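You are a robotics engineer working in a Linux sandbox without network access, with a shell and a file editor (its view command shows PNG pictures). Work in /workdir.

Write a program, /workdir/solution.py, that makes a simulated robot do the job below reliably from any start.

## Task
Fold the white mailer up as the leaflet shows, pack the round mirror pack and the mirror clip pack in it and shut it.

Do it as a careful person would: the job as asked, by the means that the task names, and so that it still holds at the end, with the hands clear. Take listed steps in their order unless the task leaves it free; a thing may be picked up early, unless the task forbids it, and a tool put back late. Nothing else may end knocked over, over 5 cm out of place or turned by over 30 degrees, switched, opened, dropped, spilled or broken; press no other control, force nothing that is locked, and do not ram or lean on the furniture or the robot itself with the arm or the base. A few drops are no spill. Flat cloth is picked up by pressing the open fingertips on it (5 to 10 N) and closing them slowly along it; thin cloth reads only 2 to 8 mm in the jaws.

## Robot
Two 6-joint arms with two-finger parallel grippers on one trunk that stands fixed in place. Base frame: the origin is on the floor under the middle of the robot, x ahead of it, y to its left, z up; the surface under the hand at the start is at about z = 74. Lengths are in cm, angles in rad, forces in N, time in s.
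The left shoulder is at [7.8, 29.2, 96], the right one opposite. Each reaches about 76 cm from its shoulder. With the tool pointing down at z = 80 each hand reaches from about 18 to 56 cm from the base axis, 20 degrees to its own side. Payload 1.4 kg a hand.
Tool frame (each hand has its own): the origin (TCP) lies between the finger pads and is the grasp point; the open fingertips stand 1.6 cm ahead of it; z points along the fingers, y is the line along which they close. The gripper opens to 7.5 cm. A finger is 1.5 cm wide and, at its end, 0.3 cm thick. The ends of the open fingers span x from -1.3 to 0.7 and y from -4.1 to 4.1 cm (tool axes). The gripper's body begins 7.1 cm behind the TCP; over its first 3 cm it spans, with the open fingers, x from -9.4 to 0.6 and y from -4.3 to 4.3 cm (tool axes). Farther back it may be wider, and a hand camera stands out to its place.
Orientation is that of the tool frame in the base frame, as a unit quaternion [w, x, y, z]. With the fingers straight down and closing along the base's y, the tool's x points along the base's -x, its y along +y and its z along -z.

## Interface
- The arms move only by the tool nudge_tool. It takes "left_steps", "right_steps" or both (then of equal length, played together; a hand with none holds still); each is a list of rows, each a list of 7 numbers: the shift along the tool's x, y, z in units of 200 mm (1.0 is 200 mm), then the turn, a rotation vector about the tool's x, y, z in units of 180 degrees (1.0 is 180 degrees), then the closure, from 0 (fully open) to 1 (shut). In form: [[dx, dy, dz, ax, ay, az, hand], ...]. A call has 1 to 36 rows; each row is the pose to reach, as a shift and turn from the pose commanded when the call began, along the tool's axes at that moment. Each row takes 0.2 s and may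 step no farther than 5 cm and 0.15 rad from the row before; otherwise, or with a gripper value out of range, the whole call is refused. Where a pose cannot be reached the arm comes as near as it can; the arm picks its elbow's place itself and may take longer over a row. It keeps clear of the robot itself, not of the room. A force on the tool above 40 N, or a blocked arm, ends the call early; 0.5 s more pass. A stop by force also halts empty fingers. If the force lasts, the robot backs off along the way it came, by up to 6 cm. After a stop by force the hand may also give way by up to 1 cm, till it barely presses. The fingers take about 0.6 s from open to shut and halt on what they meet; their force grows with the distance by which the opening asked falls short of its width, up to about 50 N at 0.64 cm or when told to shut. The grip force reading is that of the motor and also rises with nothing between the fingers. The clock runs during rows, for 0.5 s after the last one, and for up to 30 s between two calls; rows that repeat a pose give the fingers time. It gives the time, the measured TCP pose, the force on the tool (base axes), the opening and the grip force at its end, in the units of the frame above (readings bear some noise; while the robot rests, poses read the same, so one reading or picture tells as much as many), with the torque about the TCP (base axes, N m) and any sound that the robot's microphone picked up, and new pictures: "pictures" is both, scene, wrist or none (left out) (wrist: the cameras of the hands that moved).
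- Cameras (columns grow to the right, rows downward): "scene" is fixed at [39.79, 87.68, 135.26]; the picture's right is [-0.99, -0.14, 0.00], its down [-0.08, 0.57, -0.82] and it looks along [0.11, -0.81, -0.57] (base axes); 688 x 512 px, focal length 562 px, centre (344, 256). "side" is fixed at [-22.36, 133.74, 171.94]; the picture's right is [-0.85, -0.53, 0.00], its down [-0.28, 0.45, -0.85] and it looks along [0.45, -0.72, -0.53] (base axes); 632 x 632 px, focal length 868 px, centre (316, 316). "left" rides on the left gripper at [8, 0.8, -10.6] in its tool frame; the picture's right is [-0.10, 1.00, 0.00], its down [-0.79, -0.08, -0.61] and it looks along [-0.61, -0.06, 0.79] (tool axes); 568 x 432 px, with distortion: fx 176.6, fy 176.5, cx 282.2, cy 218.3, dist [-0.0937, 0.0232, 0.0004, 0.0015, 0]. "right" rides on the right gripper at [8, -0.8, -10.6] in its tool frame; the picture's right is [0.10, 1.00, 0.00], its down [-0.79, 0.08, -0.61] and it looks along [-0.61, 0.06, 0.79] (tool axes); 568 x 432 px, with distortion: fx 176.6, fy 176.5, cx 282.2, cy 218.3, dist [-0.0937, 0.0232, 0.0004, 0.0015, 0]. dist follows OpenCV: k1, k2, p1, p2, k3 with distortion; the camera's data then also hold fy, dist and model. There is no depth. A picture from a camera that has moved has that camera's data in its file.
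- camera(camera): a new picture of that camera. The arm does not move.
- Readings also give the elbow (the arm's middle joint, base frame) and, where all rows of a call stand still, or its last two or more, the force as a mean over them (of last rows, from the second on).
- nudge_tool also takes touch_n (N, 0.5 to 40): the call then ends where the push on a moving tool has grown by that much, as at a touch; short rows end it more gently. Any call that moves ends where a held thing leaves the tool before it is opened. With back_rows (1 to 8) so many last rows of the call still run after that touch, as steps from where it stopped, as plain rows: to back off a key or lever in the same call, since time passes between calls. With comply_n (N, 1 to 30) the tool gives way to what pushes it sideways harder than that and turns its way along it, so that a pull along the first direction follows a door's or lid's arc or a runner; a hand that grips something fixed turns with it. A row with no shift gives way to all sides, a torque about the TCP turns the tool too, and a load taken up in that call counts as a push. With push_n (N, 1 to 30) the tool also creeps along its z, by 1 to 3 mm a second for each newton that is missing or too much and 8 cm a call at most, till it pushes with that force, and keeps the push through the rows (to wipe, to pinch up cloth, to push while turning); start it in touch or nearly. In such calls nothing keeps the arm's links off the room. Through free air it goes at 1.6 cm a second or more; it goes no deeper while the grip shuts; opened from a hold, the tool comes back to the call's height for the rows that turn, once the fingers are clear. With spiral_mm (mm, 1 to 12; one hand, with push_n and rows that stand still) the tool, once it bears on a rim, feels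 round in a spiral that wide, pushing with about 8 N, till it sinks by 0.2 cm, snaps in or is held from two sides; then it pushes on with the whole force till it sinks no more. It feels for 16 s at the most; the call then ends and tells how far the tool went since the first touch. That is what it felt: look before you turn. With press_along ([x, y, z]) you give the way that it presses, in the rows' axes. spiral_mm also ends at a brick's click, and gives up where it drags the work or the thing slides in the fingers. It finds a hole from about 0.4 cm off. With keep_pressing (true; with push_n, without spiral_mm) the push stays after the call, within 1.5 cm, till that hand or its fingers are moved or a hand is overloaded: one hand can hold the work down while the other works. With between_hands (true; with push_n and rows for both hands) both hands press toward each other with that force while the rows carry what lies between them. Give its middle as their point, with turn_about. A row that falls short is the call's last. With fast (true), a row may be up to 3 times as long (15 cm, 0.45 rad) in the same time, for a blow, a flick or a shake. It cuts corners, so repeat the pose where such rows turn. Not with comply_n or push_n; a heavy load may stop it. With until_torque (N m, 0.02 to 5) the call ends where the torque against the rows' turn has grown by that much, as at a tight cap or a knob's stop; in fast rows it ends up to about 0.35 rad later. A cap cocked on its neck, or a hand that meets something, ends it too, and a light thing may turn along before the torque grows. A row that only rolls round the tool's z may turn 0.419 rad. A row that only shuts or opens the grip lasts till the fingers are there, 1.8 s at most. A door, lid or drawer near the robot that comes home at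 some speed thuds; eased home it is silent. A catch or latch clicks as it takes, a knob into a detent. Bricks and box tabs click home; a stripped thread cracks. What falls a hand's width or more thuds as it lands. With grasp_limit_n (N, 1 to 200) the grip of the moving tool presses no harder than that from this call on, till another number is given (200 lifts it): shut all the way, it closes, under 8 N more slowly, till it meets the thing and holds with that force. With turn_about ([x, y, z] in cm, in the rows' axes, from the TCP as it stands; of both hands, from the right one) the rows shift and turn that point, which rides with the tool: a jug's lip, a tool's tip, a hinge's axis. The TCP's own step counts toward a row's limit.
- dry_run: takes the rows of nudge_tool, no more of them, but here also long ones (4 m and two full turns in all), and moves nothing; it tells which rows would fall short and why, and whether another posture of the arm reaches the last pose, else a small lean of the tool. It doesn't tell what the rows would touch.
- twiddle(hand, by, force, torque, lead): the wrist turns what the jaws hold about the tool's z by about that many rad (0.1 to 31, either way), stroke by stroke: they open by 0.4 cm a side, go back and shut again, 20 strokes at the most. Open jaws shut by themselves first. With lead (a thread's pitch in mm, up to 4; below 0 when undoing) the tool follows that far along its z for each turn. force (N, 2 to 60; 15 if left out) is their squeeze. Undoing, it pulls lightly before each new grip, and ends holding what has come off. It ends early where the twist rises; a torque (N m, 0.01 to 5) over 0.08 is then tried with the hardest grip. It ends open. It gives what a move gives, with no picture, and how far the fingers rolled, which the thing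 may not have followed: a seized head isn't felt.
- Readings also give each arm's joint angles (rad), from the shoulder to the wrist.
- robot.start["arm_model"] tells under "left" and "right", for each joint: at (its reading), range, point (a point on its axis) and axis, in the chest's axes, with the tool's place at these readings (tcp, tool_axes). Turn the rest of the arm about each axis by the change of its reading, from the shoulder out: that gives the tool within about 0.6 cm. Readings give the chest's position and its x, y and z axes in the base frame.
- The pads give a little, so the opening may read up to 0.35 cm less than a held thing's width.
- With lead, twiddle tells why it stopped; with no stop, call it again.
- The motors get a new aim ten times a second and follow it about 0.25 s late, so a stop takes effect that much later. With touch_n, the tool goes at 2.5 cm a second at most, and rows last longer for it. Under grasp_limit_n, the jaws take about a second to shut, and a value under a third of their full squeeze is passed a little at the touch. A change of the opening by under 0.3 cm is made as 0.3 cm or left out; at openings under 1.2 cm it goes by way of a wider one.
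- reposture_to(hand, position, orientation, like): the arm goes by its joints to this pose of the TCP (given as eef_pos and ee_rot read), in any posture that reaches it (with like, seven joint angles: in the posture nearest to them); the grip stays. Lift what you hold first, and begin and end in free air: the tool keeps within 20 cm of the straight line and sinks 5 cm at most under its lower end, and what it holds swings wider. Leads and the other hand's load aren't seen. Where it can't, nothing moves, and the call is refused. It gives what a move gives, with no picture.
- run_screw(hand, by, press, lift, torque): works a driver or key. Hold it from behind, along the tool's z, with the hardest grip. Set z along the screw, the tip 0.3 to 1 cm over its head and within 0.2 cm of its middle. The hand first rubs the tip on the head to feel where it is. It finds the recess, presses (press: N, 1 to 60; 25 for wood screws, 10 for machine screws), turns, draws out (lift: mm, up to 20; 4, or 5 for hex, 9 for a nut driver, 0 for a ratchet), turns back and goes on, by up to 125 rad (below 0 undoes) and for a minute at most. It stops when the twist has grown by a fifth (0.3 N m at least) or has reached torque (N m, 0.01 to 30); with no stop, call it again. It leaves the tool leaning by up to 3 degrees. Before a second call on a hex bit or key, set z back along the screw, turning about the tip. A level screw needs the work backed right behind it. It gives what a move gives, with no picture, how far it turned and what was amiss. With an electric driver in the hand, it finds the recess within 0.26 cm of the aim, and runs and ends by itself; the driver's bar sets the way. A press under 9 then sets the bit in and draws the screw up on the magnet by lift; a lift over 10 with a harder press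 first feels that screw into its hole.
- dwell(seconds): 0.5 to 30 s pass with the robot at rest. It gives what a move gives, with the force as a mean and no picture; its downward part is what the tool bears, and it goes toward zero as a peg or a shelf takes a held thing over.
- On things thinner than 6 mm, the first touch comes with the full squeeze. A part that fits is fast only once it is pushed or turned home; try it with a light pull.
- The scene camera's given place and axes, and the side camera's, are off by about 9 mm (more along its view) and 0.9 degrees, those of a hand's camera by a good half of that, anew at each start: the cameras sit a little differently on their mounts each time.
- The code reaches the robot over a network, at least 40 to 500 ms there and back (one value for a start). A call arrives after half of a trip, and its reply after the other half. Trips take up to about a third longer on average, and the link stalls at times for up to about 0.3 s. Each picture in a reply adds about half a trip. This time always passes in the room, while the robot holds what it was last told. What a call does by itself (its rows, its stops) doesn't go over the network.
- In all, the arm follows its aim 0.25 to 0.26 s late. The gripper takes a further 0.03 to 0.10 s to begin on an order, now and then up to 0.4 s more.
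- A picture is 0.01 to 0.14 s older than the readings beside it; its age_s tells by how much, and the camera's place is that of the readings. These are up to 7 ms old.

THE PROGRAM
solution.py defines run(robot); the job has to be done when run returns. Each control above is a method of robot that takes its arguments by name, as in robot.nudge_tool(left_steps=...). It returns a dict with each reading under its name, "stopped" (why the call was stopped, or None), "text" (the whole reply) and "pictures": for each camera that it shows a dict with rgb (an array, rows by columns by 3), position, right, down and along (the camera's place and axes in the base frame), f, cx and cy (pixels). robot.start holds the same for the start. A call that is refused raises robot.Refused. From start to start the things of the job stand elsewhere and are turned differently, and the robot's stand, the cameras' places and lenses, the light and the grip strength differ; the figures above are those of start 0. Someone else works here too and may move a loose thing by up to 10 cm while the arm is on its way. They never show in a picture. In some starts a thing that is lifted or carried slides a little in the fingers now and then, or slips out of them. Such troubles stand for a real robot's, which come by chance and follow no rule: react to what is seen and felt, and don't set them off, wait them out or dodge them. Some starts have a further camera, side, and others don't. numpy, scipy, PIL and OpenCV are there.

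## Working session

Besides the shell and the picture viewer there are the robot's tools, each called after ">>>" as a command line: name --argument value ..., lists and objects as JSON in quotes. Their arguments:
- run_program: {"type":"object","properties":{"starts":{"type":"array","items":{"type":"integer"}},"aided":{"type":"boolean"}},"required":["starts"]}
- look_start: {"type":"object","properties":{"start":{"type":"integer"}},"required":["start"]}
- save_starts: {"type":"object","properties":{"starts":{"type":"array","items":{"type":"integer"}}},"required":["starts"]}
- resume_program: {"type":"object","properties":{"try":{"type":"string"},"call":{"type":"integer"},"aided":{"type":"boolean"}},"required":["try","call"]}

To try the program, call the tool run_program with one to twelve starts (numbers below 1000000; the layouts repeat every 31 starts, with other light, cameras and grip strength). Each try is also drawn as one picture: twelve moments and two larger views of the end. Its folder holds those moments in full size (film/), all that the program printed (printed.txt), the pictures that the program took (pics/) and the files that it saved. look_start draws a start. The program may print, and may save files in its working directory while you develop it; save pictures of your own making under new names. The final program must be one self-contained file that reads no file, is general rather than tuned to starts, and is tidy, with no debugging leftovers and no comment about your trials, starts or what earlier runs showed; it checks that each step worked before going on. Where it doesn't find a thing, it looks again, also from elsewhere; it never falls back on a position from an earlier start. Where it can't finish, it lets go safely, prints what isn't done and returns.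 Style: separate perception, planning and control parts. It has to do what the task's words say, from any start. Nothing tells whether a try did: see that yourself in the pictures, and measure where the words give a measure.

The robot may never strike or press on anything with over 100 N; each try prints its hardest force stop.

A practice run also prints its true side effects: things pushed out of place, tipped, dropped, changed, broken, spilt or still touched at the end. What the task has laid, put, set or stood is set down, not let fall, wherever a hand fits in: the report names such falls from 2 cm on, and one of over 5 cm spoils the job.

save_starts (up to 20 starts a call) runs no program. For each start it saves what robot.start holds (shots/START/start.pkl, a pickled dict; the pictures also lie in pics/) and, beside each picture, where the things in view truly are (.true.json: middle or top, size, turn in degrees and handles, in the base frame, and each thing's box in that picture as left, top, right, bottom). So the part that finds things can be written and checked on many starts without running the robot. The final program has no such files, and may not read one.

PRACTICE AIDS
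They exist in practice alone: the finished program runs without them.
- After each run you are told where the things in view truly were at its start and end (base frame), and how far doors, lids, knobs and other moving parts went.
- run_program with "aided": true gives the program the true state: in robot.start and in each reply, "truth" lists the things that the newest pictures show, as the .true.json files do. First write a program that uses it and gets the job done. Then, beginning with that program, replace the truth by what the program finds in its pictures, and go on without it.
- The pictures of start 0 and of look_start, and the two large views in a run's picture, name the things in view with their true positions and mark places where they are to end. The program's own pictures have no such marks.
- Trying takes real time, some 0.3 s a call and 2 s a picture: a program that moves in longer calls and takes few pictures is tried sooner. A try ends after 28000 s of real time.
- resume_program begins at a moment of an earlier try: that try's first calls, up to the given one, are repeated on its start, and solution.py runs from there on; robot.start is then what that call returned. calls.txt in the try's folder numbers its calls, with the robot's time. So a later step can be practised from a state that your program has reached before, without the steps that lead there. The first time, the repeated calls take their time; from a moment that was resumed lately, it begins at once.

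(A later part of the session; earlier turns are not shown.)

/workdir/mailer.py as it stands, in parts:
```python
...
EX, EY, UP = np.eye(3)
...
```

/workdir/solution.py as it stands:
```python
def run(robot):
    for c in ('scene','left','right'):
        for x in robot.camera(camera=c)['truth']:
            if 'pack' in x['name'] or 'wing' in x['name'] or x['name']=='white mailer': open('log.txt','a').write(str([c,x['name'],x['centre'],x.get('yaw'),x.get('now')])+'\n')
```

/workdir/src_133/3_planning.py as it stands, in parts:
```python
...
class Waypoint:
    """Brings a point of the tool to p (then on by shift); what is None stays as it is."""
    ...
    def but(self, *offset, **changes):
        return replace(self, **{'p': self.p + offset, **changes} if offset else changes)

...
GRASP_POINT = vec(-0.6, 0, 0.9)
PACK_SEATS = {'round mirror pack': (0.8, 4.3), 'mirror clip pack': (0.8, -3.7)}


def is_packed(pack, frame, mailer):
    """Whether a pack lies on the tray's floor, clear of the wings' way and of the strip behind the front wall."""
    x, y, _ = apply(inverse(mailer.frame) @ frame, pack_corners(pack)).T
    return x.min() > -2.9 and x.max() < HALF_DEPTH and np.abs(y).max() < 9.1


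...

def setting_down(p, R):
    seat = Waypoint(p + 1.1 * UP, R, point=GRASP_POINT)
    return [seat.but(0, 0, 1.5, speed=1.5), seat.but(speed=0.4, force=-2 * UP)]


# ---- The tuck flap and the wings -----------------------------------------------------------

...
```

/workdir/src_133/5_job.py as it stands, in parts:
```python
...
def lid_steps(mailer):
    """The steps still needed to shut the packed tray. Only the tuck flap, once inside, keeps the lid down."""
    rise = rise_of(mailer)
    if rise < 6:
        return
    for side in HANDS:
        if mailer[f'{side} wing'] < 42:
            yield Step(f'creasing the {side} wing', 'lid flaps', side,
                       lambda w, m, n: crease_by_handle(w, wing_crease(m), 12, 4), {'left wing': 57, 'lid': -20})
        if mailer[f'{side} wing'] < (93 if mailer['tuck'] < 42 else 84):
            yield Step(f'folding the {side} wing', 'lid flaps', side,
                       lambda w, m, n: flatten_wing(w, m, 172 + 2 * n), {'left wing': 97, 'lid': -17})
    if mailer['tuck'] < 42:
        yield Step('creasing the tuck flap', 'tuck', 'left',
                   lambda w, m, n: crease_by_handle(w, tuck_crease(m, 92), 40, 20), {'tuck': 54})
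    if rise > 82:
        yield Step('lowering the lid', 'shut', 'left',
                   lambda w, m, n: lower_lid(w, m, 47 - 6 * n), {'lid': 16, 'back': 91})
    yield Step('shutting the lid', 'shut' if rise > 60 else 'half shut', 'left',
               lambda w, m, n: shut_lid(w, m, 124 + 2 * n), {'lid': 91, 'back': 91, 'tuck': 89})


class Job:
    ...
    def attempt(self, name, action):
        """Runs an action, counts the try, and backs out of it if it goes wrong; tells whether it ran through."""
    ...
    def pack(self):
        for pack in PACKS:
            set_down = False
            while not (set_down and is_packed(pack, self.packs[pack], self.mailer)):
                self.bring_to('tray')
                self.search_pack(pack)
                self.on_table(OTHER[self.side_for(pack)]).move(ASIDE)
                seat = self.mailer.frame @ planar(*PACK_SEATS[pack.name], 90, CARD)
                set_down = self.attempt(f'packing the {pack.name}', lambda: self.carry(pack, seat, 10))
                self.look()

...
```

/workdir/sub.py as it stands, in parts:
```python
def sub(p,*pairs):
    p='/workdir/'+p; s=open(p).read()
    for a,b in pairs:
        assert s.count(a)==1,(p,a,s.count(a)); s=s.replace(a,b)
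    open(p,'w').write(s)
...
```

```bash
cd /workdir && cat src/2_perception.py
```

```text
# ======================================================================================
# Perception
# ======================================================================================

def camera_pose(picture):
    axes = np.array([picture['right'], picture['down'], picture['along']]).T
    return pose(Rotation.from_matrix(axes).as_matrix(), picture['position'])


class View:
    """A hand camera's picture, where it was taken from, and which pixels the robot hides."""

    def __init__(self, picture, camera, solids):
        self.camera = camera
        self.table_edge = -np.inf       # outlines before the ground nearer than this x are not relied on
        self.focal, self.centre = vec(picture['f'], picture['fy']), vec(picture['cx'], picture['cy'])
        self.distortion = picture['dist']
        smooth = cv2.GaussianBlur(picture['rgb'].astype(np.float32), (0, 0), 0.7)
        red, green, blue = np.log(smooth + 3).transpose(2, 0, 1)
        self.warmth, self.redness, self.shade = red - blue, red - green, (red + green + blue) / 3
        self.shape = self.shade.shape
        hidden = np.zeros(self.shape, np.uint8)
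        for solid in solids:
            uv, ahead = self.project(solid)
            if ahead.sum() > 2:
                cv2.fillConvexPoly(hidden, cv2.convexHull(uv[ahead].astype(np.int32)), 1)
        self.clear = cv2.dilate(hidden, np.ones((9, 9), np.uint8)) == 0
        # Wood is much warmer in colour than white card, in light and in shadow alike.
        lit = self.clear & (self.shade > np.percentile(self.shade[self.clear], 60) - 0.4)
        self.wood_warmth = np.median(self.warmth[lit & (self.warmth > np.percentile(self.warmth[lit], 92) - 0.22)])
        wood = lit & (np.abs(self.warmth - self.wood_warmth) < 0.08)
        self.wood_redness, self.wood_shade = np.median(self.redness[wood]), np.median(self.shade[wood])
        self.whiteness = np.clip((self.wood_warmth - 0.25 - self.warmth) / 0.12, -1, 1) * self.clear

    def project(self, points):
        """Pixels of base-frame points, and which of them lie well in front of the camera."""
        local = (points - self.camera[:3, 3]) @ self.camera[:3, :3]
        depth = np.maximum(local[..., 2], 0.25 * np.linalg.norm(local[..., :2], axis=-1) + 1e-6)
        x, y = local[..., 0] / depth, local[..., 1] / depth
        k1, k2, p1, p2, k3 = self.distortion
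        r = x * x + y * y
        radial = 1 + k1 * r + k2 * r * r + k3 * r ** 3
        bent = np.stack([x * radial + 2 * p1 * x * y + p2 * (r + 2 * x * x),
                         y * radial + p1 * (r + 2 * y * y) + 2 * p2 * x * y], -1)
        return bent * self.focal + self.centre, local[..., 2] >= depth

    def onto_plane(self, uv, z):
        """The point at height z that a pixel shows."""
        matrix = np.array([[self.focal[0], 0, self.centre[0]], [0, self.focal[1], self.centre[1]], [0, 0, 1]])
        x, y = cv2.undistortPoints(np.array([[uv]], float), matrix, np.array(self.distortion))[0, 0]
        ray = self.camera[:3, :3] @ vec(x, y, 1)
        return self.camera[:3, 3] + ray * (z - self.camera[2, 3]) / min(ray[2], -1e-3)

    @staticmethod
    def sample(image, uv):
        return map_coordinates(image, [uv[..., 1], uv[..., 0]], order=1, mode='nearest')

    def shows(self, uv):
        column, row = np.round(np.moveaxis(uv, -1, 0)).astype(int)
        inside = (row > 1) & (row < self.shape[0] - 2) & (column > 1) & (column < self.shape[1] - 2)
        return inside & self.clear[row * inside, column * inside]


# ---- The table seen from above -------------------------------------------------------

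CELL = 0.5
GRID_X, GRID_Y = np.meshgrid(np.arange(0, 100, CELL), np.arange(-75, 75, CELL), indexing='ij')
GRID = np.stack([GRID_X, GRID_Y], -1)


def from_above(view, table):
    """Maps over GRID: seen at all, whiteness, and bare wood."""
    uv, ahead = view.project(np.dstack([GRID, np.full(GRID_X.shape, table)]))
    seen = ahead & view.shows(uv) & (np.linalg.norm(GRID - view.camera[:2, 3], axis=-1) < 65)
    wood = ((np.abs(view.sample(view.warmth, uv) - view.wood_warmth) < 0.22)
            & (np.abs(view.sample(view.redness, uv) - view.wood_redness) < 0.1)
            & (view.sample(view.shade, uv) > view.wood_shade - 0.75))
    return seen, view.sample(view.whiteness, uv) * seen, wood & seen


def footprint(frame, points, margin=0.0):
    """Which table points (x, y) the flat blank covers."""
    local = (points - frame[:2, 3]) @ frame[:2, :2]
    return np.any([within(name, local, margin) for name in PANELS], axis=0)


def find_blank(view, table):
    """The flat blank's frame, by matching its shape to the white parts of the table."""
    whiteness = from_above(view, table)[1][::2, ::2].astype(np.float32)
    reach = 38
    whiteness = cv2.copyMakeBorder(whiteness, *[reach] * 4, cv2.BORDER_CONSTANT, value=0)
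    points = np.stack(np.meshgrid(*[np.arange(-reach, reach + 1.0)] * 2, indexing='ij'), -1)
    best = (-np.inf, None)
    for heading in range(-180, 180, 4):
        inside = footprint(planar(0, 0, heading), points, 0.2).astype(np.uint8)
        template = 2.0 * inside - cv2.dilate(inside, np.ones((9, 9), np.uint8))
        scores = cv2.matchTemplate(whiteness, template.astype(np.float32), cv2.TM_CCORR)
        i, j = np.unravel_index(scores.argmax(), scores.shape)
        if scores[i, j] > best[0]:
            best = (scores[i, j], planar(*GRID[2 * i, 2 * j], heading, table))
    return Mailer(best[1])


# ---- The mailer's edges in a picture ---------------------------------------------------

def sample_outlines():
    """Points along all outlines: panel index, place, outward normal, and whether it is a cut."""
    rows = []
    for index, (name, panel) in enumerate(PANELS.items()):
        neighbours = [n for n in PANELS if n == panel.parent or PANELS[n].parent == name]
        for a, b in zip(panel.outline, np.roll(panel.outline, -1, 0)):
            length = np.linalg.norm(b - a)
            along = (b - a) / length
            outward = vec(along[1], -along[0])
            for step in np.arange(0.45, length - 0.4, 0.6):
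                p = a + step * along
                in_thumb_notch = name == 'front' and p[0] < -13 and abs(p[1]) < 1.4
                on_tab = name.endswith('inner') and abs(p[1]) > 24.5 and 2 < abs(p[0]) < 5
                if not in_thumb_notch and not on_tab:
                    rows.append((index, *p, *outward, not any(within(n, p + 0.1 * outward) for n in neighbours)))
    rows = np.array(rows)
    flat = np.zeros(len(rows))
    return rows[:, 0].astype(int), np.c_[rows[:, 1:3], flat], np.c_[rows[:, 3:5], flat], rows[:, 5] > 0


RIM_PANEL, RIM_POINT, RIM_NORMAL, RIM_CUT = sample_outlines()
CARRIES = np.array([[name in carried_by(crease) for crease in CREASES] for name in PANELS])
SKYLINE, BROWN_CUT, STEP = range(3)     # card before the table, a cut that faces us, card before card
Edges = namedtuple('Edges', 'panel point uv normal kind')


def world_frames(mailer):
    return mailer.frame @ np.array(list(panel_frames(mailer.angles).values()))


def first_hit(frames, eye, points, skip):
    """Where the rays from the eye to the points first meet a panel, as a share of their length."""
    nearest = np.full(len(points), np.inf)
    for index, name in enumerate(PANELS):
        to_panel = inverse(frames[index])
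        origin, rays = apply(to_panel, eye), (points - eye) @ frames[index][:3, :3]
        share = (CARD / 2 - origin[2]) / np.where(np.abs(rays[:, 2]) < 1e-9, 1e-9, rays[:, 2])
        hit = (share > 0) & (skip != index) & within(name, origin + share[:, None] * rays, 0.1)
        nearest = np.where(hit, np.minimum(nearest, share), nearest)
    return nearest


def expected_edges(view, mailer, panels=None):
    """The edges that a view should show of the mailer."""
    chosen = np.ones(len(RIM_PANEL), bool) if panels is None else np.isin(
        RIM_PANEL, [list(PANELS).index(name) for name in panels])
    panel, cut = RIM_PANEL[chosen], RIM_CUT[chosen]
    frames, eye = world_frames(mailer), view.camera[:3, 3]
    R = frames[panel, :3, :3]
    middle = np.einsum('nij,nj->ni', R, RIM_POINT[chosen] + CARD / 2 * UP) + frames[panel, :3, 3]
    outward, sight = np.einsum('nij,nj->ni', R, RIM_NORMAL[chosen]), eye - middle
    distance = np.linalg.norm(sight, axis=1)
    sight /= distance[:, None]
    squareness = (sight * R[:, :, 2]).sum(1)
    face = R[:, :, 2] * np.sign(squareness)[:, None]
    point = middle + CARD / 2 * face
    along = cross(face, outward)
    across = cross(along, sight) * np.sign((cross(along, sight) * outward).sum(1))[:, None]
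    across /= np.linalg.norm(across, axis=1)[:, None] + 1e-9
    band = np.maximum((sight * outward).sum(1), 0) * CARD
    visible = first_hit(frames, eye, point - 0.15 * outward, panel) > 1 - 0.25 / distance
    beyond = first_hit(frames, eye, point + (band + 0.35)[:, None] * across, panel)
    kind = np.where(np.isinf(beyond), SKYLINE, np.where(cut & (band > 0.12), BROWN_CUT, STEP))
    point = np.where(((kind == SKYLINE) & (band > 0))[:, None], middle, point)
    uv, ahead = view.project(point)
    tangent = view.project(point + 0.05 * along)[0] - uv
    normal = np.c_[-tangent[:, 1], tangent[:, 0]] / (np.linalg.norm(tangent, axis=1)[:, None] + 1e-9)
    normal *= np.sign(((view.project(point + 0.05 * across)[0] - uv) * normal).sum(1))[:, None]
    ground_x = eye[0] + sight[:, 0] * (mailer.frame[2, 3] - eye[2]) / np.maximum(sight[:, 2], 1e-3)
    distinct = np.where(kind == SKYLINE, ground_x > view.table_edge,
                        cut & ((kind == BROWN_CUT) | (beyond > 1 + 1.0 / distance)))
    keep = (visible & ahead & distinct & (beyond > 1 - 0.6 / distance) & view.shows(uv)
            & (np.abs((along * sight).sum(1)) < 0.97) & ((np.abs(squareness) > 0.08) | (kind == SKYLINE)))
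    return Edges(panel[keep], point[keep], uv[keep], normal[keep], kind[keep])


def edge_strength(view, edges, offsets):
    """How much like the expected edge the picture looks at offsets along each normal (1: quite)."""
    line = edges.uv[:, None] + offsets[None, :, None] * edges.normal[:, None]
    outside, inside = line + 1.5 * edges.normal[:, None], line - 1.5 * edges.normal[:, None]
    warmer = view.sample(view.warmth, outside) - view.sample(view.warmth, inside)
    lighter = view.sample(view.shade, outside) - view.sample(view.shade, inside)
    beyond_cut = view.sample(view.shade, line + 3 * edges.normal[:, None]) - view.sample(view.shade, line)
    by_kind = (np.maximum(warmer / 0.25, -lighter / 0.6),
               np.maximum((warmer - 0.5 * lighter) / 0.3, np.minimum(beyond_cut / 0.4, 0.7)),
               np.abs(lighter) / 0.25)
    return np.choose(edges.kind[:, None], by_kind) * view.shows(line)


def match_edges(view, edges, reach):
    """The offset of the best edge within `reach` pixels of each expected one, and its strength."""
    offsets = np.arange(-reach - 0.5, reach + 0.6, 0.5)
    strength = edge_strength(view, edges, offsets)
    peak = (strength[:, 1:-1] >= strength[:, :-2]) & (strength[:, 1:-1] >= strength[:, 2:])
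    merit = np.minimum(strength[:, 1:-1], 1.2) * peak * (1 - 0.4 * (offsets[1:-1] / reach) ** 2)
    rows, best = np.arange(len(merit)), merit.argmax(1) + 1
    before, at, after = (strength[rows, best + k] for k in (-1, 0, 1))
    shift = np.clip(0.5 * (before - after) / np.minimum(before - 2 * at + after, -1e-6), -0.5, 0.5)
    return offsets[best] + 0.5 * shift, at * peak[rows, best - 1]


def refine(views, mailer, slack, reaches, camera_slack=(0.004, 0.12), place_slack=(3.0, 10.0)):
    """Fits the mailer's place, the creases in `slack` and the cameras' poses to the edges seen.

    The slacks are the expected errors. The views' cameras are corrected in place."""
    spread = np.r_[place_slack[0], place_slack[0], place_slack[1], [slack.get(c, 1e-3) for c in CREASES],
                   np.tile(np.repeat(camera_slack, 3), len(views))]
    first_camera, moved = 3 + len(CREASES), np.zeros(len(spread))
    for reach in reaches:
        frames = world_frames(mailer)[1:]
        hinges = np.array([apply(F, PANELS[c].hinge) for F, c in zip(frames, CREASES)])
        axes = np.array([F[:3, :3] @ PANELS[c].axis for F, c in zip(frames, CREASES)])
        rows, misses = [], []
        for k, view in enumerate(views):
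            edges = expected_edges(view, mailer)
            offset, strength = match_edges(view, edges, reach)
            slope = np.stack([((view.project(edges.point + 0.01 * e)[0] - edges.uv) * edges.normal).sum(1) / 0.01
                              for e in np.eye(3)], 1)
            J = np.zeros((len(slope), len(spread)))
            J[:, :2] = slope @ mailer.frame[:3, :2]
            J[:, 2] = np.radians(cross(edges.point - mailer.frame[:3, 3], slope)[:, 2])
            J[:, 3:first_camera] = np.radians(
                (cross(edges.point[:, None] - hinges, slope[:, None]) * axes).sum(2)) * CARRIES[edges.panel]
            J[:, first_camera + 6 * k:first_camera + 6 * k + 6] = -np.c_[
                cross(edges.point - view.camera[:3, 3], slope) @ view.camera[:3, :3], slope @ view.camera[:3, :3]]
            rows.append(J[strength > 0.45])
            misses.append(offset[strength > 0.45])
        J, miss, step = np.vstack(rows), np.concatenate(misses), np.zeros(len(spread))
        for scale in np.geomspace(reach, max(0.6, reach / 6), 6):
            weight = 1 / (1 + ((miss - J @ step) / scale) ** 2) ** 2 / 1.5 ** 2
            step = np.linalg.solve(J.T @ (J * weight[:, None]) + np.diag(spread ** -2.0),
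                                   J.T @ (weight * miss) - moved / spread ** 2)
        moved += step
        mailer = mailer.shifted(*step[:3]).folded({c: mailer[c] + d for c, d in zip(CREASES, step[3:])})
        for k, view in enumerate(views):
            view.camera = view.camera @ twist(step[first_camera + 6 * k:])
    return mailer


def edges_found(views, mailer, panels=None, tolerance=1.5):
    """The kind of each expected edge point, and whether the views show it."""
    kinds, found = [], []
    for view in views:
        edges = expected_edges(view, mailer, panels)
        offset, strength = match_edges(view, edges, 3)
        kinds.append(edges.kind)
        found.append((strength > 0.45) & (np.abs(offset) < tolerance))
    return np.concatenate(kinds), np.concatenate(found)


def is_seen(views, mailer, share):
    found = edges_found(views, mailer)[1]
    return found.sum() > max(70, share * len(found))


def locate_camera(view, blank, reaches=(24, 16, 10, 6, 3, 3)):
    """Corrects a view's camera against the flat blank; tells whether that worked."""
    refine([view], blank, {}, reaches, camera_slack=(0.2, 6.0), place_slack=(1e-4, 1e-4))
    return is_seen([view], blank, 0.6)


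def sight_blank(view, guess=None):
    """The camera's pose in the flat blank's frame, or None."""
    camera = view.camera
    for search in [False] * (guess is not None) + [True]:
        blank = find_blank(view, TABLE) if search else guess
        found = locate_camera(view, blank)
        located, view.camera = view.camera, camera
        if found:
            return inverse(blank.frame) @ located
    return None


def guess_blank(views):
    """The flat blank's place as far as the uncalibrated cameras tell it, or None."""
    for view in views:
        camera = sight_blank(view)
        if camera is not None:
            frame = view.camera @ inverse(camera)
            return Mailer(planar(*frame[:2, 3], heading_of(frame), TABLE))
    return None


def calibrate(arms, sightings, blank):
    """Fits the arms' errors and the blank's place to sightings (hand, joints, camera in the blank's frame).

    Gives the blank, and how far from it each sighting still puts it."""
    size = len(Arm.SPREAD)
    spread = np.r_[Arm.SPREAD, Arm.SPREAD, 5, 5, 15, 0.1]

    def split(x):
        return {'left': x[:size], 'right': x[size:2 * size]}, blank.frame @ planar(*x[2 * size:])

    def misfit(x):
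        errors, frame = split(x * spread)
        off = [inverse(arms[hand].camera(q, errors[hand])) @ frame @ camera for hand, q, camera in sightings]
        return np.r_[np.ravel([np.r_[E[:3, 3] / 0.08, cv2.Rodrigues(E[:3, :3])[0][:, 0] / 0.005] for E in off]), x]

    fit = least_squares(misfit, np.zeros(len(spread)), loss='soft_l1', max_nfev=40)
    errors, frame = split(fit.x * spread)
    for hand in HANDS:
        arms[hand].errors = errors[hand]
    return Mailer(frame), [gap(frame, arms[hand].camera(q) @ inverse(camera))[0] for hand, q, camera in sightings]


# ---- Following the mailer while it is folded -----------------------------------------------

CREASE_RANGES = {'front': (0, 100), 'back': (0, 92), 'lid': (-40, 92), 'tuck': (0, 96), 'ear': (-48, 92),
                 'wing': (0, 112), 'outer': (0, 92), 'inner': (0, 160)}


def evidence(views, mailer):
    """How well the views bear the mailer out; an outline before the table counts most."""
    kinds, found = edges_found(views, mailer, tolerance=2.5)
    return np.where(kinds == SKYLINE, np.where(found, 1, -1), np.where(found, 0.8, -0.4)).sum()


def scan_crease(views, mailer, crease):
    """The mailer with the angle at a crease that the views bear out best; in doubt it stays."""
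    def guess(angle):
        if crease.endswith('inner'):    # the narrow wall top shares the inner wall's bend
            return mailer.folded({crease: angle / 2, PANELS[crease].parent: angle / 2})
        if crease == 'back':            # the lid keeps its slope
            return mailer.folded({crease: angle, 'lid': mailer['lid'] + mailer['back'] - angle})
        return mailer.folded({crease: angle})

    low, high = CREASE_RANGES[crease.split()[-1]]
    other = max(map(guess, range(low, high + 1, 4)), key=lambda m: evidence(views, m))
    return other if evidence(views, other) > evidence(views, mailer) + 8 else mailer


def best_fit(views, guesses, slack, reaches=(12, 8, 5, 3, 3), **slacks):
    """The guess that fits the views best once refined, together with the views as corrected for it."""
    trials = [[copy(view) for view in views] for _ in guesses]
    return max(((own, refine(own, guess, slack, reaches, **slacks)) for own, guess in zip(trials, guesses)),
               key=lambda fit: evidence(*fit))


def track(views, mailer, outcome, fixed=()):
    """The mailer as the views show it, or None. The creases in `outcome` may have gone to the angles given there."""
    slack = {crease: 9 if crease in outcome else 4 for crease in CREASES
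             if crease not in fixed and not crease.endswith('top')}
    bent = [crease for crease, angle in outcome.items() if abs(angle - mailer[crease]) > 15]
    guesses = [mailer.folded(outcome), mailer][:1 + bool(outcome)]
    fit = best_fit(views, guesses, slack)
    for radius in (3, 6, 9, 12):
        if not is_seen(*fit, 0.65):
            around = [guess.shifted(radius * np.cos(a), radius * np.sin(a), heading) for guess in guesses
                      for a in np.arange(0, 2 * np.pi, 3 / radius) for heading in (-12, 0, 12)]
            fit = best_fit(views, [fit[1], best_fit(views, around, slack, (20, 12, 6))[1]], slack)
    own, mailer = fit
    for crease in slack:
        found = edges_found(own, mailer, [crease])[1]
        rolled_down = crease.endswith('inner') and mailer[crease.replace('inner', 'outer')] > 78
        if (crease in bent or found.sum() < 0.3 * len(found) - 3) and not rolled_down:
            mailer = scan_crease(own, mailer, crease)
    own, mailer = best_fit(views, [mailer], slack)
    plausible = {crease: np.clip(mailer[crease], *CREASE_RANGES[crease.split()[-1]]) for crease in slack}
    return mailer.folded(plausible) if is_seen(own, mailer, 0.6) else None


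# ---- The table's edge, free places and the packs -------------------------------------------

def step_lines(view, blank):
    """The lines before the blank, about square to x, all along which a view shows a step: their x at y = 0."""
    def looks(points):
        uv, ahead = view.project(np.dstack([points, np.full(points.shape[:2], blank.frame[2, 3])]))
        values = np.stack([view.sample(image, uv) for image in (view.shade, view.warmth, view.redness)], -1)
        return np.where((ahead & view.shows(uv) & ~footprint(blank.frame, points, 1.5))[..., None], values, np.nan)

    xs = np.arange(8, blank.frame[0, 3] - WALL, CELL)
    x, y = np.meshgrid(xs, view.camera[1, 3] + np.arange(-40, 40), indexing='ij')
    strength = np.zeros(len(xs))
    for slope in np.linspace(-0.08, 0.08, 17):
        values = looks(np.dstack([x + slope * y, y]))
        for i, steps in enumerate(np.abs(values[2:] - values[:-2]).sum(-1), 1):
            if np.isfinite(steps).sum() > 25:
                strength[i] = max(strength[i], np.nanpercentile(steps, 25))
    return xs[(strength > 0.15) & (strength >= maximum_filter1d(strength, 7))]


def find_table_edge(views, blank):
    """The x of the table's near edge, or 0 where it lies too near the robot to be seen or to matter."""
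    lines = np.concatenate([[0.0]] + [step_lines(view, blank) for view in views])
    return lines[lines > lines.max() - 2.5].mean()


def free_ground(views, table, edge):
    """Map over GRID of the bare table top."""
    seen, _, wood = np.sum([from_above(view, table) for view in views], axis=0)
    return (wood > 0.4 * seen) & (GRID_X > edge)


BEARINGS = np.array([(np.cos(a), np.sin(a)) for a in np.radians(np.arange(0, 360, 15))])
Sighting = namedtuple('Sighting', 'frame misfit share')


def pack_corners(pack):
    return block(*((-pack.size[0] / 2, pack.size[0] / 2, -pack.size[1] / 2, pack.size[1] / 2, z)
                   for z in (0, pack.size[2])), (2, 2, 2))


def pack_blobs(view, pack):
    """The pixels of the largest patches in a pack's colour: with the white beside them (a label), and alone."""
    redder = view.redness - view.wood_redness
    depth = -0.13 - redder if pack.colour == 'teal' else 1.3 * np.minimum(redder, (view.warmth - view.wood_warmth) / 2)
    depth = depth * view.clear * (view.shade > view.wood_shade - 2.2)
    count, regions = cv2.connectedComponents(cv2.dilate((depth > 0.09).astype(np.uint8), np.ones((3, 3), np.uint8)))
    vivid = np.flatnonzero(np.bincount(regions[depth > 0.28], minlength=count) > 12)
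    patches = [(regions == k) & (depth > 0.09) for k in vivid]
    whites = cv2.connectedComponents((view.whiteness > -0.5).astype(np.uint8) * view.clear * (depth < 0.09))[1]
    sizes, blobs = np.bincount(whites.ravel()), []
    for patch in sorted(patches, key=np.sum, reverse=True)[:4]:
        beside = np.unique(whites[cv2.dilate(patch.astype(np.uint8), np.ones((7, 7), np.uint8)) > 0])
        label = np.isin(whites, beside[sizes[beside] < 2.5 * patch.sum()])
        blobs += [patch | cv2.dilate(label.astype(np.uint8), np.ones((2, 2), np.uint8)), patch]
    return [np.argwhere(blob)[:, ::-1] for blob in blobs]


def fit_pack(view, pack, blob, level, hidden):
    """Lays the pack's outline round a blob. Where it is hidden, the outline may reach beyond the blob."""
    corners, extent = pack_corners(pack), (blob @ BEARINGS.T).max(0) + 0.2
    middle = view.onto_plane(blob.mean(0), level + pack.size[2] / 2)
    scale = np.linalg.norm(middle - view.camera[:3, 3]) / view.focal[0]

    def outline(x):
        points = apply(planar(*x, level), corners)
        reach = view.project(points)[0] @ BEARINGS.T
        return (reach.max(0) - extent) * scale, points[reach.argmax(0)]

    def misfit(x):
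        excess, points = outline(x)
        return excess * np.where((excess > 0) & hidden(points), 0.05, 1)

    starts = sorted((vec(*middle[:2], a) for a in range(0, 180, 15)), key=lambda x: np.abs(misfit(x)).sum())
    fit = min((least_squares(misfit, x, loss='soft_l1', f_scale=0.15, x_scale=(1, 1, 15), max_nfev=20)
               for x in starts[:4]), key=lambda fit: fit.cost)
    return Sighting(planar(*fit.x, level), np.abs(fit.fun).mean(), 1 - hidden(outline(fit.x)[1]).mean())


def find_pack(views, pack, mailer):
    """The best sighting of a pack, on the table or on the mailer, or None."""
    frames, best = world_frames(mailer), (np.inf, None)
    for view in views:
        eye = view.camera[:3, 3]

        def hidden(points):
            return ~view.shows(view.project(points)[0]) | (first_hit(frames, eye, points + 0.4 * UP, 0) < 0.99)

        for blob in pack_blobs(view, pack):
            spot = view.onto_plane(blob.mean(0), mailer.frame[2, 3] + 1)
            in_tray = within('floor', apply(inverse(mailer.frame), spot))
            sighting = fit_pack(view, pack, blob, mailer.frame[2, 3] + CARD * in_tray, hidden)
            distance = np.linalg.norm(spot - eye)
            doubt = sighting.misfit + distance / 100 + 1.5 * (1 - sighting.share)
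            if sighting.misfit < 0.1 + distance / 150 and sighting.share > 0.3 and distance < 75 and doubt < best[0]:
                best = (doubt, sighting)
    return best[1]
```

```bash
cd /workdir && cat res.sh lg.sh sub.py sm.py; ls
```

```text
#!/bin/bash
# res.sh run call "options"
cat > /workdir/solution.py <<F
import sys; sys.path.insert(0,'/workdir')
import harness
def run(robot): harness.main(robot,$( [ "$1" = 0 ] && echo None || echo "'$(ls /workdir/runs/$1*/m$2.pkl)'" ),$3)
F
#!/bin/bash
# lg.sh [n-th last run] [width] 
d=$(ls -d /workdir/runs/* | tail -${1:-1} | head -1); echo $d; cat $d/log.txt | cut -c1-${2:-200}
def sub(p,*pairs):
    p='/workdir/'+p; s=open(p).read()
    for a,b in pairs:
        assert s.count(a)==1,(p,a,s.count(a)); s=s.replace(a,b)
    open(p,'w').write(s)
def cut(p,a,b,new=''):
    p='/workdir/'+p; s=open(p).read(); i=s.index(a); j=len(s) if b is None else s.index(b,i); open(p,'w').write(s[:i]+new+s[j:])
import sys,re,glob
# compact log: step -> result
for run in sys.argv[1:]:
  for d in sorted(glob.glob(f'/workdir/runs/{run}*')):
    out=[]
    for l in open(d+'/log.txt'):
        m=re.match(r'\[(\d+) (\d+)\] (.*)',l.rstrip())
        if not m: out.append(l.rstrip()[:150]); continue
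        t=m[3].strip()
        if t.startswith('pack ') and 'NOT' not in t or t.startswith('! stopped') or t.startswith('. ') or 'held thing left' in t: continue
        t=t.replace('the ','').replace('mirror ','').replace('; commanded pose is now measured one','').replace('! heard: click, click','CLICK').replace('stopped in ','').replace('lfe=90 lbe=90 lo=90 lt=90 li=90','L').replace('rfe=90 rbe=90 ro=90 rt=90 ri=90','R').replace('moving mailer for','mv').replace('(readings are from after stop)','')
        t=re.sub(r'\((-?\d+\.\d) (-?\d+\.\d) (-?\d+\.\d)\)',lambda k:'(%.0f %.0f %.0f)'%tuple(map(float,k.groups())) if not t[:k.start()].endswith('off') else k[0],t)
        out.append(f'\n{m[1]} '+t[3:] if t.startswith('==') else t[:160])
    print('#####',d[14:],' '.join(out).replace(' \n',' ; '))
__pycache__
build.sh
chk.py
crop.py
ctl.py
d.sh
dev.py
fallback_090.py
fallback_132.py
feas.py
fk.py
geo.py
harness.py
ident.py
lg.sh
mailer.py
mont.py
old_solution.py
ops.py
pics
res.sh
runs
shots
sm.py
solution.py
src
src_105
src_132
src_133
src_before_palm
start0
stub_close.py
sub.py
t.py
t10.py
t11.py
t12.py
t13.py
t14.py
t15.py
t16.py
t17.py
t18.py
t19.py
t2.py
t20.py
t21.py
t22.py
t23.py
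t24.py
t25.py
t26.py
t27.py
t28.py
t29.py
t3.py
t4.py
t5.py
t6.py
t7.py
t8.py
t9.py
v
v_133.py
vis.py
x1.py
x2.py
```

```bash
cd /workdir && cp v_133.py solution.py; sed -n 200,319p src/1_models.py; cat harness.py
```

```text
    def for_side(self, side):
        """The mailer as a routine for the left side has to see it to work on this side."""
        return Mailer(self.frame, for_side(self.angles, side))


Pack = namedtuple('Pack', 'name size colour hand')
PACKS = (Pack('round mirror pack', (5.8, 5.8, 2.1), 'teal', 'left'),
         Pack('mirror clip pack', (8.4, 4.4, 2.0), 'orange', 'right'))

SPAN = 7.5                       # widest opening of the jaws
TIP = vec(-0.3, 0, 1.6)          # middle of the fingertips in the tool frame
DOWN = np.diag([-1.0, 1.0, -1.0])


def block(near, far, counts):
    """Points that fill the solid between two rectangles, each given as (x0, x1, y0, y1, z)."""
    return np.array([(x, y, c[4]) for c in np.linspace(near, far, counts[2])
                     for x in np.linspace(c[0], c[1], counts[0]) for y in np.linspace(c[2], c[3], counts[1])])


FINGER = block((-1.05, 0.45, 0, 0.3, 1.6), (-7, 0.7, 0, 2.6, -7.1), (7, 3, 18))
HOUSING = (block((-9.4, 0.8, -5.5, 5.5, -7.1), (-9.4, 0.8, -5.5, 5.5, -10.1), (4, 5, 2)),
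           block((-7.8, -1, -3.4, 3.4, -10), (-7.8, -1, -3.4, 3.4, -24), (3, 3, 6)))
CAMERA_ARM = block((-2, 10.5, -2.2, 2.2, -10), (-2, 10.5, -2.2, 2.2, -13.5), (5, 2, 2))


def fingers(opening):
    """The finger on the tool's +y side and the one on its -y side."""
    finger = FINGER + opening / 2 * EY
    return finger, finger * (1, -1, 1)


class Arm:
    """Kinematics of one arm, with its calibration and the softness of its joints."""

    JOINTS = [0, 1, 3, 4, 5, 6]
    STIFFNESS = vec(80, 80, 80, 10, 10, 10)             # N m / rad
    DRIFT = vec(-0.0008, 0.0025, 0.003, 0, 0.001, 0)    # rad, where a joint rests off its aim
    LINK_WEIGHTS = vec(1.2, 1.2, 0.8, 1.0) * 0.0981     # N m per cm of lever
    # Expected size of the errors: joint zeros, camera mount, arm base and sag under gravity.
    SPREAD = np.r_[[0.03] * 6, [0.008] * 3, [0.4] * 3, 0.002, 0.004, 0.004, [0.15] * 3, 0.002, 0.002, 0.008, 0.003]

    def __init__(self, model, chest, mount):
        self.home = np.array(model['at'])[self.JOINTS]
        self.low, self.high = np.array(model['range'])[self.JOINTS].T
        self.points = np.array(model['point'])[self.JOINTS] + chest
        axes = np.array(model['axis'])[self.JOINTS]
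        self.axes = axes / np.linalg.norm(axes, axis=1)[:, None]
        self.tool = pose(Rotation.from_matrix(np.array(model['tool_axes']).T).as_matrix(), model['tcp'] + chest)
        self.mount = mount
        self.errors = np.zeros(len(self.SPREAD))

    def chain(self, q):
        """The tool's pose as the robot reads it, and a point and the axis of each joint."""
        R, p = np.eye(3), ZERO
        points, axes = np.empty((6, 3)), np.empty((6, 3))
        for i in range(6):
            points[i], axes[i] = R @ self.points[i] + p, R @ self.axes[i]
            R = R @ from_rotvec(self.axes[i] * (q[i] - self.home[i]))
            p = points[i] - R @ self.points[i]
        return pose(R, p) @ self.tool, points, axes

    def gravity(self, q):
        M, P, A = self.chain(q)
        centres = np.array([(P[1] + P[2]) / 2, (P[2] + P[3]) / 2, P[4], apply(M, (-4.4, 0, -11))])
        return np.array([self.LINK_WEIGHTS[j - 1:] @ (cross(centres[j - 1:] - P[j], -UP) @ A[j])
                         for j in range(1, 5)])

    def true_chain(self, q, errors=None):
        """As chain, but where the tool really is."""
        errors = self.errors if errors is None else errors
        M, points, axes = self.chain(q + errors[:6] + np.r_[0, errors[18:] * self.gravity(q), 0])
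        return twist(errors[12:18]) @ M, points, axes

    def camera(self, q, errors=None):
        errors = self.errors if errors is None else errors
        return self.true_chain(q, errors)[0] @ self.mount @ twist(errors[6:12])

    def solve(self, goal, q, true=True):
        """Joint angles near q that bring the tool to a pose, and the remaining error (about cm)."""
        weights, margin = vec(1, 1, 1, 20, 20, 20), 0.04 if true else 0.0
        for _ in range(30):
            M, points, axes = self.true_chain(q) if true else self.chain(q)
            error = np.r_[goal[:3, 3] - M[:3, 3], to_rotvec(goal[:3, :3] @ M[:3, :3].T)] * weights
            if np.abs(error).max() < 0.004:
                break
            J = np.vstack([cross(axes, M[:3, 3] - points).T, axes.T]) * weights[:, None]
            step = np.linalg.solve(J.T @ J + 0.5 * np.eye(6), J.T @ error)
            blocked = ((q <= self.low + margin) & (step < 0)) | ((q >= self.high - margin) & (step > 0))
            if blocked.any():
                J[:, blocked] = 0
                step = np.linalg.solve(J.T @ J + 0.5 * np.eye(6), J.T @ error)
            step *= 0.4 / max(0.4, np.abs(step).max())
            q = np.clip(q + step, self.low + margin, self.high - margin)
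        return q, np.linalg.norm(error)

    def reaches(self, goal, q):
        """Whether the tool gets to a pose with the elbow still bent."""
        q, miss = self.solve(goal, q)
        joints = self.chain(q)[1]
        return miss < 0.05 and np.linalg.norm(joints[3] - joints[1]) < 49.5

    def friction_lag(self, q):
        """How far each joint trails its aim while it moves."""
        P = self.chain(q)[1]
        reach, forearm = np.linalg.norm((P[3] - P[1])[:2]), np.linalg.norm((P[3] - P[2])[:2])
        return vec(0.0068, 0.0075 + 0.0004 * reach, 0.002 + 0.0006 * forearm, 0.0145, 0.015, 0.013)

    def deflection(self, q, wrench):
        """How far the joints' aims must lead for the fingertips to exert a force and a torque."""
        M, points, axes = self.chain(q)
        return (cross(axes, apply(M, TIP) - points) @ wrench[:3] / 100 + axes @ wrench[3:]) / self.STIFFNESS

    def solids(self, q, opening):
        """The arm as a list of convex clouds of points; the last one is the camera's arm."""
        M, joints, _ = self.true_chain(q)
        cube = block((-4, 4, -4, 4, -4), (-4, 4, -4, 4, 4), (2, 2, 2))
        links = [np.vstack([cube + p for p in np.linspace(joints[i], joints[i + 1], 4)]) for i in (1, 2, 3)]
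        return links + [apply(M, part) for part in (*fingers(opening), *HOUSING, CAMERA_ARM)]
"""dev harness: logs, truth override, dataset, resume"""
import sys; sys.path.insert(0,'/workdir')
import mailer as M
from mailer import *
import pickle,time,traceback,builtins
NAMES={'front wall':'front','back wall':'back','lid':'lid','tuck flap':'tuck'}
for s_ in HANDS:
    for a,b in (('front ear','front ear'),('back ear','back ear'),('lid wing','wing'),('outer wall','outer'),('wall top','top'),('inner wall','inner')): NAMES[f'{s_} {a}']=f'{s_} {b}'
PIV={'left outer':(0,10.83),'right outer':(0,-10.83),'front':(-6.65,0),'back':(6.65,0)}
SH={c:''.join(w[0] for w in c.split()) for c in CREASES}; SH.update({'left top':'lt','right top':'rt','tuck':'tk'})
def show(m,fresh=CREASES): return '(%.1f %.1f %.1f) '%(*m.frame[:2,3],heading_of(m.frame))+' '.join(f'{SH[c]}={m[c]:.0f}' for c in fresh if fresh is not CREASES or abs(m[c])>1.5)
def changed(a,b): return [c for c in CREASES if abs(a[c]-b[c])>2.5]
class Rec:
    def __init__(s,robot): s.robot=robot; s.start=robot.start; s.Refused=robot.Refused; s.n=0; s.truth={}; s.pics={}; s.last=robot.start; s.seen(robot.start); s.f=open('log.txt','w')
    def log(s,*a):
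        np.set_printoptions(precision=2,suppress=True,linewidth=200); s.f.write(f'[{s.n} {s.last["t"]:.0f}] '+' '.join(map(str,a))+'\n'); s.f.flush()
    def seen(s,r):
        for x in r.get('truth') or []: s.truth[NAMES.get(x['name'].replace('white mailer ',''),x['name'])]=x
        s.pics.update(r.get('pictures') or {})
    def __getattr__(s,k):
        if k.startswith('__'): raise AttributeError(k)
        def f(**a):
            s.n+=1
            try: r=getattr(s.robot,k)(**a)
            except s.Refused as e: s.log('REFUSED',k,e); raise
            if 't' in r and 'left_eef_pos' in r: s.last=r
            s.seen(r)
            for l in r['text'].splitlines():
                if l.startswith('heard') or 'reach' in l or 'left the' in l: s.log('  !',l[:200])
            if r.get('stopped'): s.log('  STOP',r['stopped'][:200])
            return r
        return f
class Dev(Job):
    use_truth=False; stop_at=None; verbose=None; deep=None; current=''; inside=False; steps=999; cams=('side','scene')
    def __init__(s,robot,state=None,**opt):
        s.rec=Rec(robot); s.aided=bool(robot.start.get('truth')); s.true=None; s.k=0; s.__dict__.update(opt); M.print=lambda *a:(s.rec.log('PRINT',*a),builtins.print(*a))
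        if state is None: super().__init__(s.rec)
        else:
            d=pickle.load(open(state,'rb')); s.motion=Motion.__new__(Motion); s.motion.__dict__.update(d.pop('motion')); s.motion.robot=s.rec; [h.__dict__.setdefault('doubt',0.0) for h in s.motion.hands.values()]; s.rec.n=d.pop('n'); st=d.pop('stages'); s.latched=set(opt.get('latched',())); s.__dict__.update(d); s.stages=[(a,getattr(s,b)) for a,b in st]
        s.log=s.rec.log
    def mark(s,tag=''):
        d={k:v for k,v in s.__dict__.items() if k not in('rec','log','first_views','motion','stages','use_truth','stop_at','verbose','deep','steps','aided','cams','no_look','split','after','joints')}; d['motion']={k:v for k,v in s.motion.__dict__.items() if k!='robot'}
        d['stages']=[(a,b.__name__) for a,b in s.stages]; d['n']=s.rec.n; pickle.dump(d,open(f'm{s.rec.n}.pkl','wb'))
    def truth(s,cams=None,outcome={}):
        if not s.aided: return None
        for c in (s.cams if cams is None else cams):
            if c in s.rec.start['pictures'] or c=='scene' or s.__dict__.get('has_side'): s.rec.camera(camera=c)
        t=s.rec.truth; m=t.get('white mailer'); old=s.true
        if m is None: return old
        A=[(0,0)]+[v for k,v in PIV.items() if k in t]; P=[m['centre'][:2]]+[t[k]['pivot'][:2] for k in PIV if k in t]; a=np.radians(m['yaw']+90); A=np.array(A); P=np.array(P)
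        if len(A)>2: a0=A-A.mean(0); p0=P-P.mean(0); a=np.arctan2((a0[:,0]*p0[:,1]-a0[:,1]*p0[:,0]).sum(),(a0*p0).sum())
        a=np.degrees(a); c=P.mean(0)-turn(UP,a)[:2,:2]@A.mean(0); ang={c_:(t[c_]['now'] if c_ in t else outcome.get(c_,old[c_] if old else 0.)) for c_ in CREASES}
        fresh=[c_ for c_ in CREASES if c_ in t]; Rm=turn(UP,a)
        def slope(k): v=Rm.T@np.array(t[k]['axis'])*SIGN[k.split()[0]]; return v
        for wall,sg in (('front',-1),('back',1)):
            ks=[k for k in (f'left {wall} ear',f'right {wall} ear') if k in t]
            if wall not in t and ks: v=slope(ks[0]); ang[wall]=np.degrees(np.arctan2(sg*v[2],v[0])); fresh.append(wall)
        ks=[k for k in ('left wing','right wing') if k in t]
        if 'lid' not in t and ks: v=slope(ks[0]); ang['lid']=wrap(np.degrees(np.arctan2(v[2],v[0]))-ang['back']); fresh.append('lid')
        s.true=Mailer(s.__dict__.get('C',np.eye(4))@planar(*c,a,74),ang); s.tilt=m['tilt']; s.fresh=fresh; return s.true
    def record(s,kind,views,**extra):
        s.k+=1; V=[dict(picture={**v.picture,'rgb':cv2.imencode('.png',v.picture['rgb'])[1]},camera=v.camera.copy(),solids=v.solids) for v in views]; extra['edge']=s.edge
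        pickle.dump(dict(kind=kind,views=V,true=s.true,fresh=getattr(s,'fresh',[]),mailer=s.mailer,**extra),open(f'{kind}{s.rec.n:04d}.pkl','wb'))
    def survey(s):
        s.has_side='side' in s.rec.start['pictures']; t0=time.time(); super().survey(); s.rec.truth={}; t=s.truth(); s.C=s.mailer.frame@inverse(t.frame) if t else np.eye(4); s.log('SURVEY',show(s.mailer),'z %.2f edge %.1f'%(s.table,s.edge),'true',t and show(t),'%.0fs'%(time.time()-t0)); s.mark()
    def observe(s,views,outcome):
        t=s.truth(outcome=outcome); s.record('look',views,outcome=outcome); before=s.mailer; t0=time.time()
        ok=super().observe(views,outcome); m=s.mailer; o=[show(m,changed(before,m)) if ok else 'LOST']
        if t:
            E=inverse(t.frame)@m.frame; bad=[f'{SH[c]}={t[c]:.0f}' for c in s.fresh if abs(m[c]-t[c])>4.5 and c[-3:] not in('top','ner')]+[f'{h[0]}bend={b:.0f}' for h in HANDS for a,b in [[x[h+' top']+x[h+' inner'] for x in (m,t)]] if abs(a-b)>5 and h+' top' in s.fresh]
            if np.linalg.norm(E[:2,3])>0.35 or abs(heading_of(E))>1: bad.append('off(%.1f %.1f %.1f)'%(*E[:2,3],heading_of(E)))
            if s.tilt: bad.append('TILT %d'%s.tilt)
            if bad: o+=['| TRUE',*bad]
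        s.log('  ',*o,'%.0fs'%(time.time()-t0) if time.time()-t0>6 else ''); s.mark(); return ok
    def look(s,*a,**k):
        if s.steps<=0 and s.__dict__.get('no_look'): raise SystemExit
        if s.__dict__.pop('skip',False): return
        s.rec.truth={}; super().look(*a,**k)
    def attempt(s,name,action):
        if s.stop_at and s.stop_at in name: raise SystemExit
        s.steps-=1; s.current=name
        if s.steps<0: raise SystemExit
        s.log('==',name,s.tries[name] or ''); s.inside=True; r=super().attempt(name,action); s.inside=False; return r
    def see_pack(s,pack,views):
        s.record('pack',views,pack=pack,truth=s.rec.truth.get(pack.name)); r=super().see_pack(pack,views); t=s.rec.truth.get(pack.name)
        s.log('  pack',pack.name[:6],*((s.packs[pack][:3,3],round(heading_of(s.packs[pack])%180)) if r else ('NOT SEEN',)),*(('true',apply(s.C,t['centre']),t['yaw']%180,t['tilt']) if t else ())); return r
_init=View.__init__
def init(s,picture,camera,solids): _init(s,picture,camera,solids); s.picture=picture; s.solids=solids
View.__init__=init
_cal=M.calibrate
def cal(arms,sightings,blank):
    r=_cal(arms,sightings,blank); JOB[0].log('calibration',len(sightings),'median %.2f p75 %.2f max %.2f last %.2f'%(np.median(r[1]),np.percentile(r[1],75),max(r[1]),r[1][-1])); return r
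M.calibrate=cal
_edge=M.find_table_edge
def edge_(views,blank):
    JOB[0].record('edge',views); JOB[0].log('lines',*[step_lines(v,blank) for v in views]); return _edge(views,blank)
M.find_table_edge=edge_
_move=Work.move
def move(s,left=None,right=None,hold=1,grip=None):
    j=JOB[0] if JOB else None
    if j and j.__dict__.get('split') and j.verbose in j.current and j.inside and isinstance(left,list) and len(left)>=j.split and (right is None or isinstance(right,list) and len(right)==len(left)):
        for i in range(len(left)): move(s,left[i],right and right[i],hold if i==len(left)-1 else 0,grip)
        return
    try: _move(s,left,right,hold,grip)
    finally:
        j=JOB[0] if JOB else None
        if j and j.verbose and j.verbose in j.current and j.inside and s.motion.robot.n>j.__dict__.get('after',0):
            o=[]
            for role,r in zip(HANDS,(left,right)):
                if r is not None:
                    h=s.hands[role]; F=(s.flip@inverse(s.frame))[:3,:3]@np.array(j.rec.last[h.name+'_wrist_force']); tip=s.tip(role); rot=np.degrees(to_rotvec(s.local(h.pose)[:3,:3]@s.aim(role)[:3,:3].T))
                    o+=[role[0],tip.round(1),'err',(tip-apply(s.aim(role),TIP)).round(1),*(('rot',rot.round()) if np.abs(rot).max()>1.5 else ()),'F',F.round(),'o',h.opening,*(('q',np.degrees(h.q).round(),) if j.__dict__.get('joints') else ())]
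                elif np.abs(s.hands[role].target.wrench).max()>3: o+=['('+role[0],s.tip(role).round(1),((s.flip@inverse(s.frame))[:3,:3]@np.array(j.rec.last[s.hands[role].name+'_wrist_force'])).round(),')']
            if j.deep:
                keep=j.true; j.rec.truth={}; t=j.truth(j.deep); o+=['>>',show(t,[c for c in j.fresh if abs(t[c]-keep[c])>0.5])[0 if gap(t.frame,keep.frame)[0]>0.15 or gap(t.frame,keep.frame)[1]>0.01 else show(t,[]).index(')')+1:]]
                for sd in HANDS:
                    a=[t[f'{sd} {k}'] for k in ('outer','top','inner')]
                    if a[1]+a[2]>165 and s.hands['left'].name==sd: b=np.radians(np.cumsum(a)); L=np.array([6.7,.68,6.79]); o+=['TAB %.1f y%.2f z%.2f'%(a[1],10.83+L@np.cos(b),.15+L@np.sin(b))]
            j.log('    .',*o); j.mark()
Work.move=move; JOB=[]
def load(path):
    d=pickle.load(open(path,'rb')); d['V']=lambda: [View({**v['picture'],'rgb':cv2.imdecode(v['picture']['rgb'],1)},v['camera'].copy(),v['solids']) for v in d['views']]; return d
def main(robot,state=None,**opt):
    j=Dev(robot,state,**opt); JOB.append(j)
    try: j.run()
    except SystemExit: pass
    except Exception: j.log(traceback.format_exc()); raise
    j.log('END')

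def direct(robot,state,fn,side,**opt):
    j=Dev(robot,state,**opt); JOB.append(j); j.current=j.verbose; j.inside=True
    try: fn(j.at_mailer(side))
    except Trouble as t: j.log('TROUBLE',t)
    except Exception: j.log(traceback.format_exc()); raise
    j.log('END')

_seat=M.seat_side_wall
def seat(work,*a,**k):
    j=JOB[0]; keep=j.verbose,j.deep
    if j.aided and not j.verbose: j.verbose,j.deep='closing',('side','scene')
    try: _seat(work,*a,**k)
    finally: j.verbose,j.deep=keep
M.seat_side_wall=seat
```

```bash
cd /workdir && python - <<'E'
from sub import *
sub('src/3_planning.py',
("PACK_SEATS = {'round mirror pack': (0.8, 4.3), 'mirror clip pack': (0.8, -3.7)}","PACK_SEATS = {'round mirror pack': (0.8, 4.1), 'mirror clip pack': (0.8, -3.0)}"),
('''def is_packed(pack, frame, mailer):''','''def is_packed(pack, frame, mailer, tries):'''),
("np.abs(y).max() < 9.1","np.abs(y).max() < 7.4 + 0.25 * tries"),
('''def setting_down(p, R):
    seat = Waypoint(p + 1.1 * UP, R, point=GRASP_POINT)
    return [seat.but(0, 0, 1.5, speed=1.5), seat.but(speed=0.4, force=-2 * UP)]
''','''def setting_down(p, R):
    """A pack comes down a little to the outside, clear of the other one, and moves in just above the ground."""
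    seat, outside = Waypoint(p + 1.1 * UP, R, point=GRASP_POINT, speed=0.4), 0.8 * np.sign(p[1])
    return [seat.but(0, outside, 3.5, speed=1.5), seat.but(0, outside, 1, speed=0.8), seat.but(0, 0, 0.7),
            seat.but(force=-2 * UP)]
'''))
sub('src/5_job.py',
("if rise < 6:","if rise < 4:"),
('''            set_down = False
            while not (set_down and is_packed(pack, self.packs[pack], self.mailer)):''','''            name, set_down = f'packing the {pack.name}', False
            while not (set_down and is_packed(pack, self.packs[pack], self.mailer, self.tries[name])):'''),
("self.attempt(f'packing the {pack.name}', lambda","self.attempt(name, lambda"))
E
./build.sh; ls runs/132_start22* | head -50 | tr '\n' ' '; grep -n "packing" runs/132_*/log.txt
./res.sh 132_start22 368 "steps=3,verbose='packing',deep=('side','scene'),split=6,skip=True,stop_at='creasing'"; cat solution.py
```

```text
calls.txt edge0041.pkl film film.png log.txt look0069.pkl look0085.pkl look0094.pkl look0108.pkl look0123.pkl look0135.pkl look0143.pkl look0159.pkl look0173.pkl look0185.pkl look0193.pkl look0203.pkl look0214.pkl look0224.pkl look0235.pkl look0247.pkl look0258.pkl look0268.pkl look0278.pkl look0289.pkl look0315.pkl look0327.pkl look0338.pkl look0364.pkl look0385.pkl look0406.pkl look0411.pkl look0426.pkl look0436.pkl look0446.pkl look0457.pkl look0472.pkl look0482.pkl look0493.pkl look0508.pkl look0519.pkl look0531.pkl look0552.pkl m108.pkl m123.pkl m135.pkl m143.pkl m159.pkl m173.pkl m185.pkl runs/132_start22/log.txt:71:[368 1064] == packing the round mirror pack 
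runs/132_start22/log.txt:76:[389 1106] == packing the mirror clip pack 
runs/132_start23/log.txt:68:[361 931] == packing the round mirror pack 
runs/132_start23/log.txt:73:[382 967] == packing the mirror clip pack 
runs/132_start24/log.txt:79:[379 1105] == packing the round mirror pack 
runs/132_start24/log.txt:84:[400 1149] == packing the mirror clip pack 
runs/132_start25/log.txt:69:[368 1032] == packing the round mirror pack 
runs/132_start25/log.txt:74:[389 1074] == packing the mirror clip pack 
runs/132_start26/log.txt:71:[390 1059] == packing the round mirror pack 
runs/132_start26/log.txt:76:[411 1104] == packing the mirror clip pack 
runs/132_start28/log.txt:67:[342 992] == packing the round mirror pack 
runs/132_start28/log.txt:72:[363 1038] == packing the mirror clip pack 
import sys; sys.path.insert(0,'/workdir')
import harness
def run(robot): harness.main(robot,'',steps=3,verbose='packing',deep=('side','scene'),split=6,skip=True,stop_at='creasing')ls: cannot access '/workdir/runs/132_start22*/m368.pkl': No such file or directory
```

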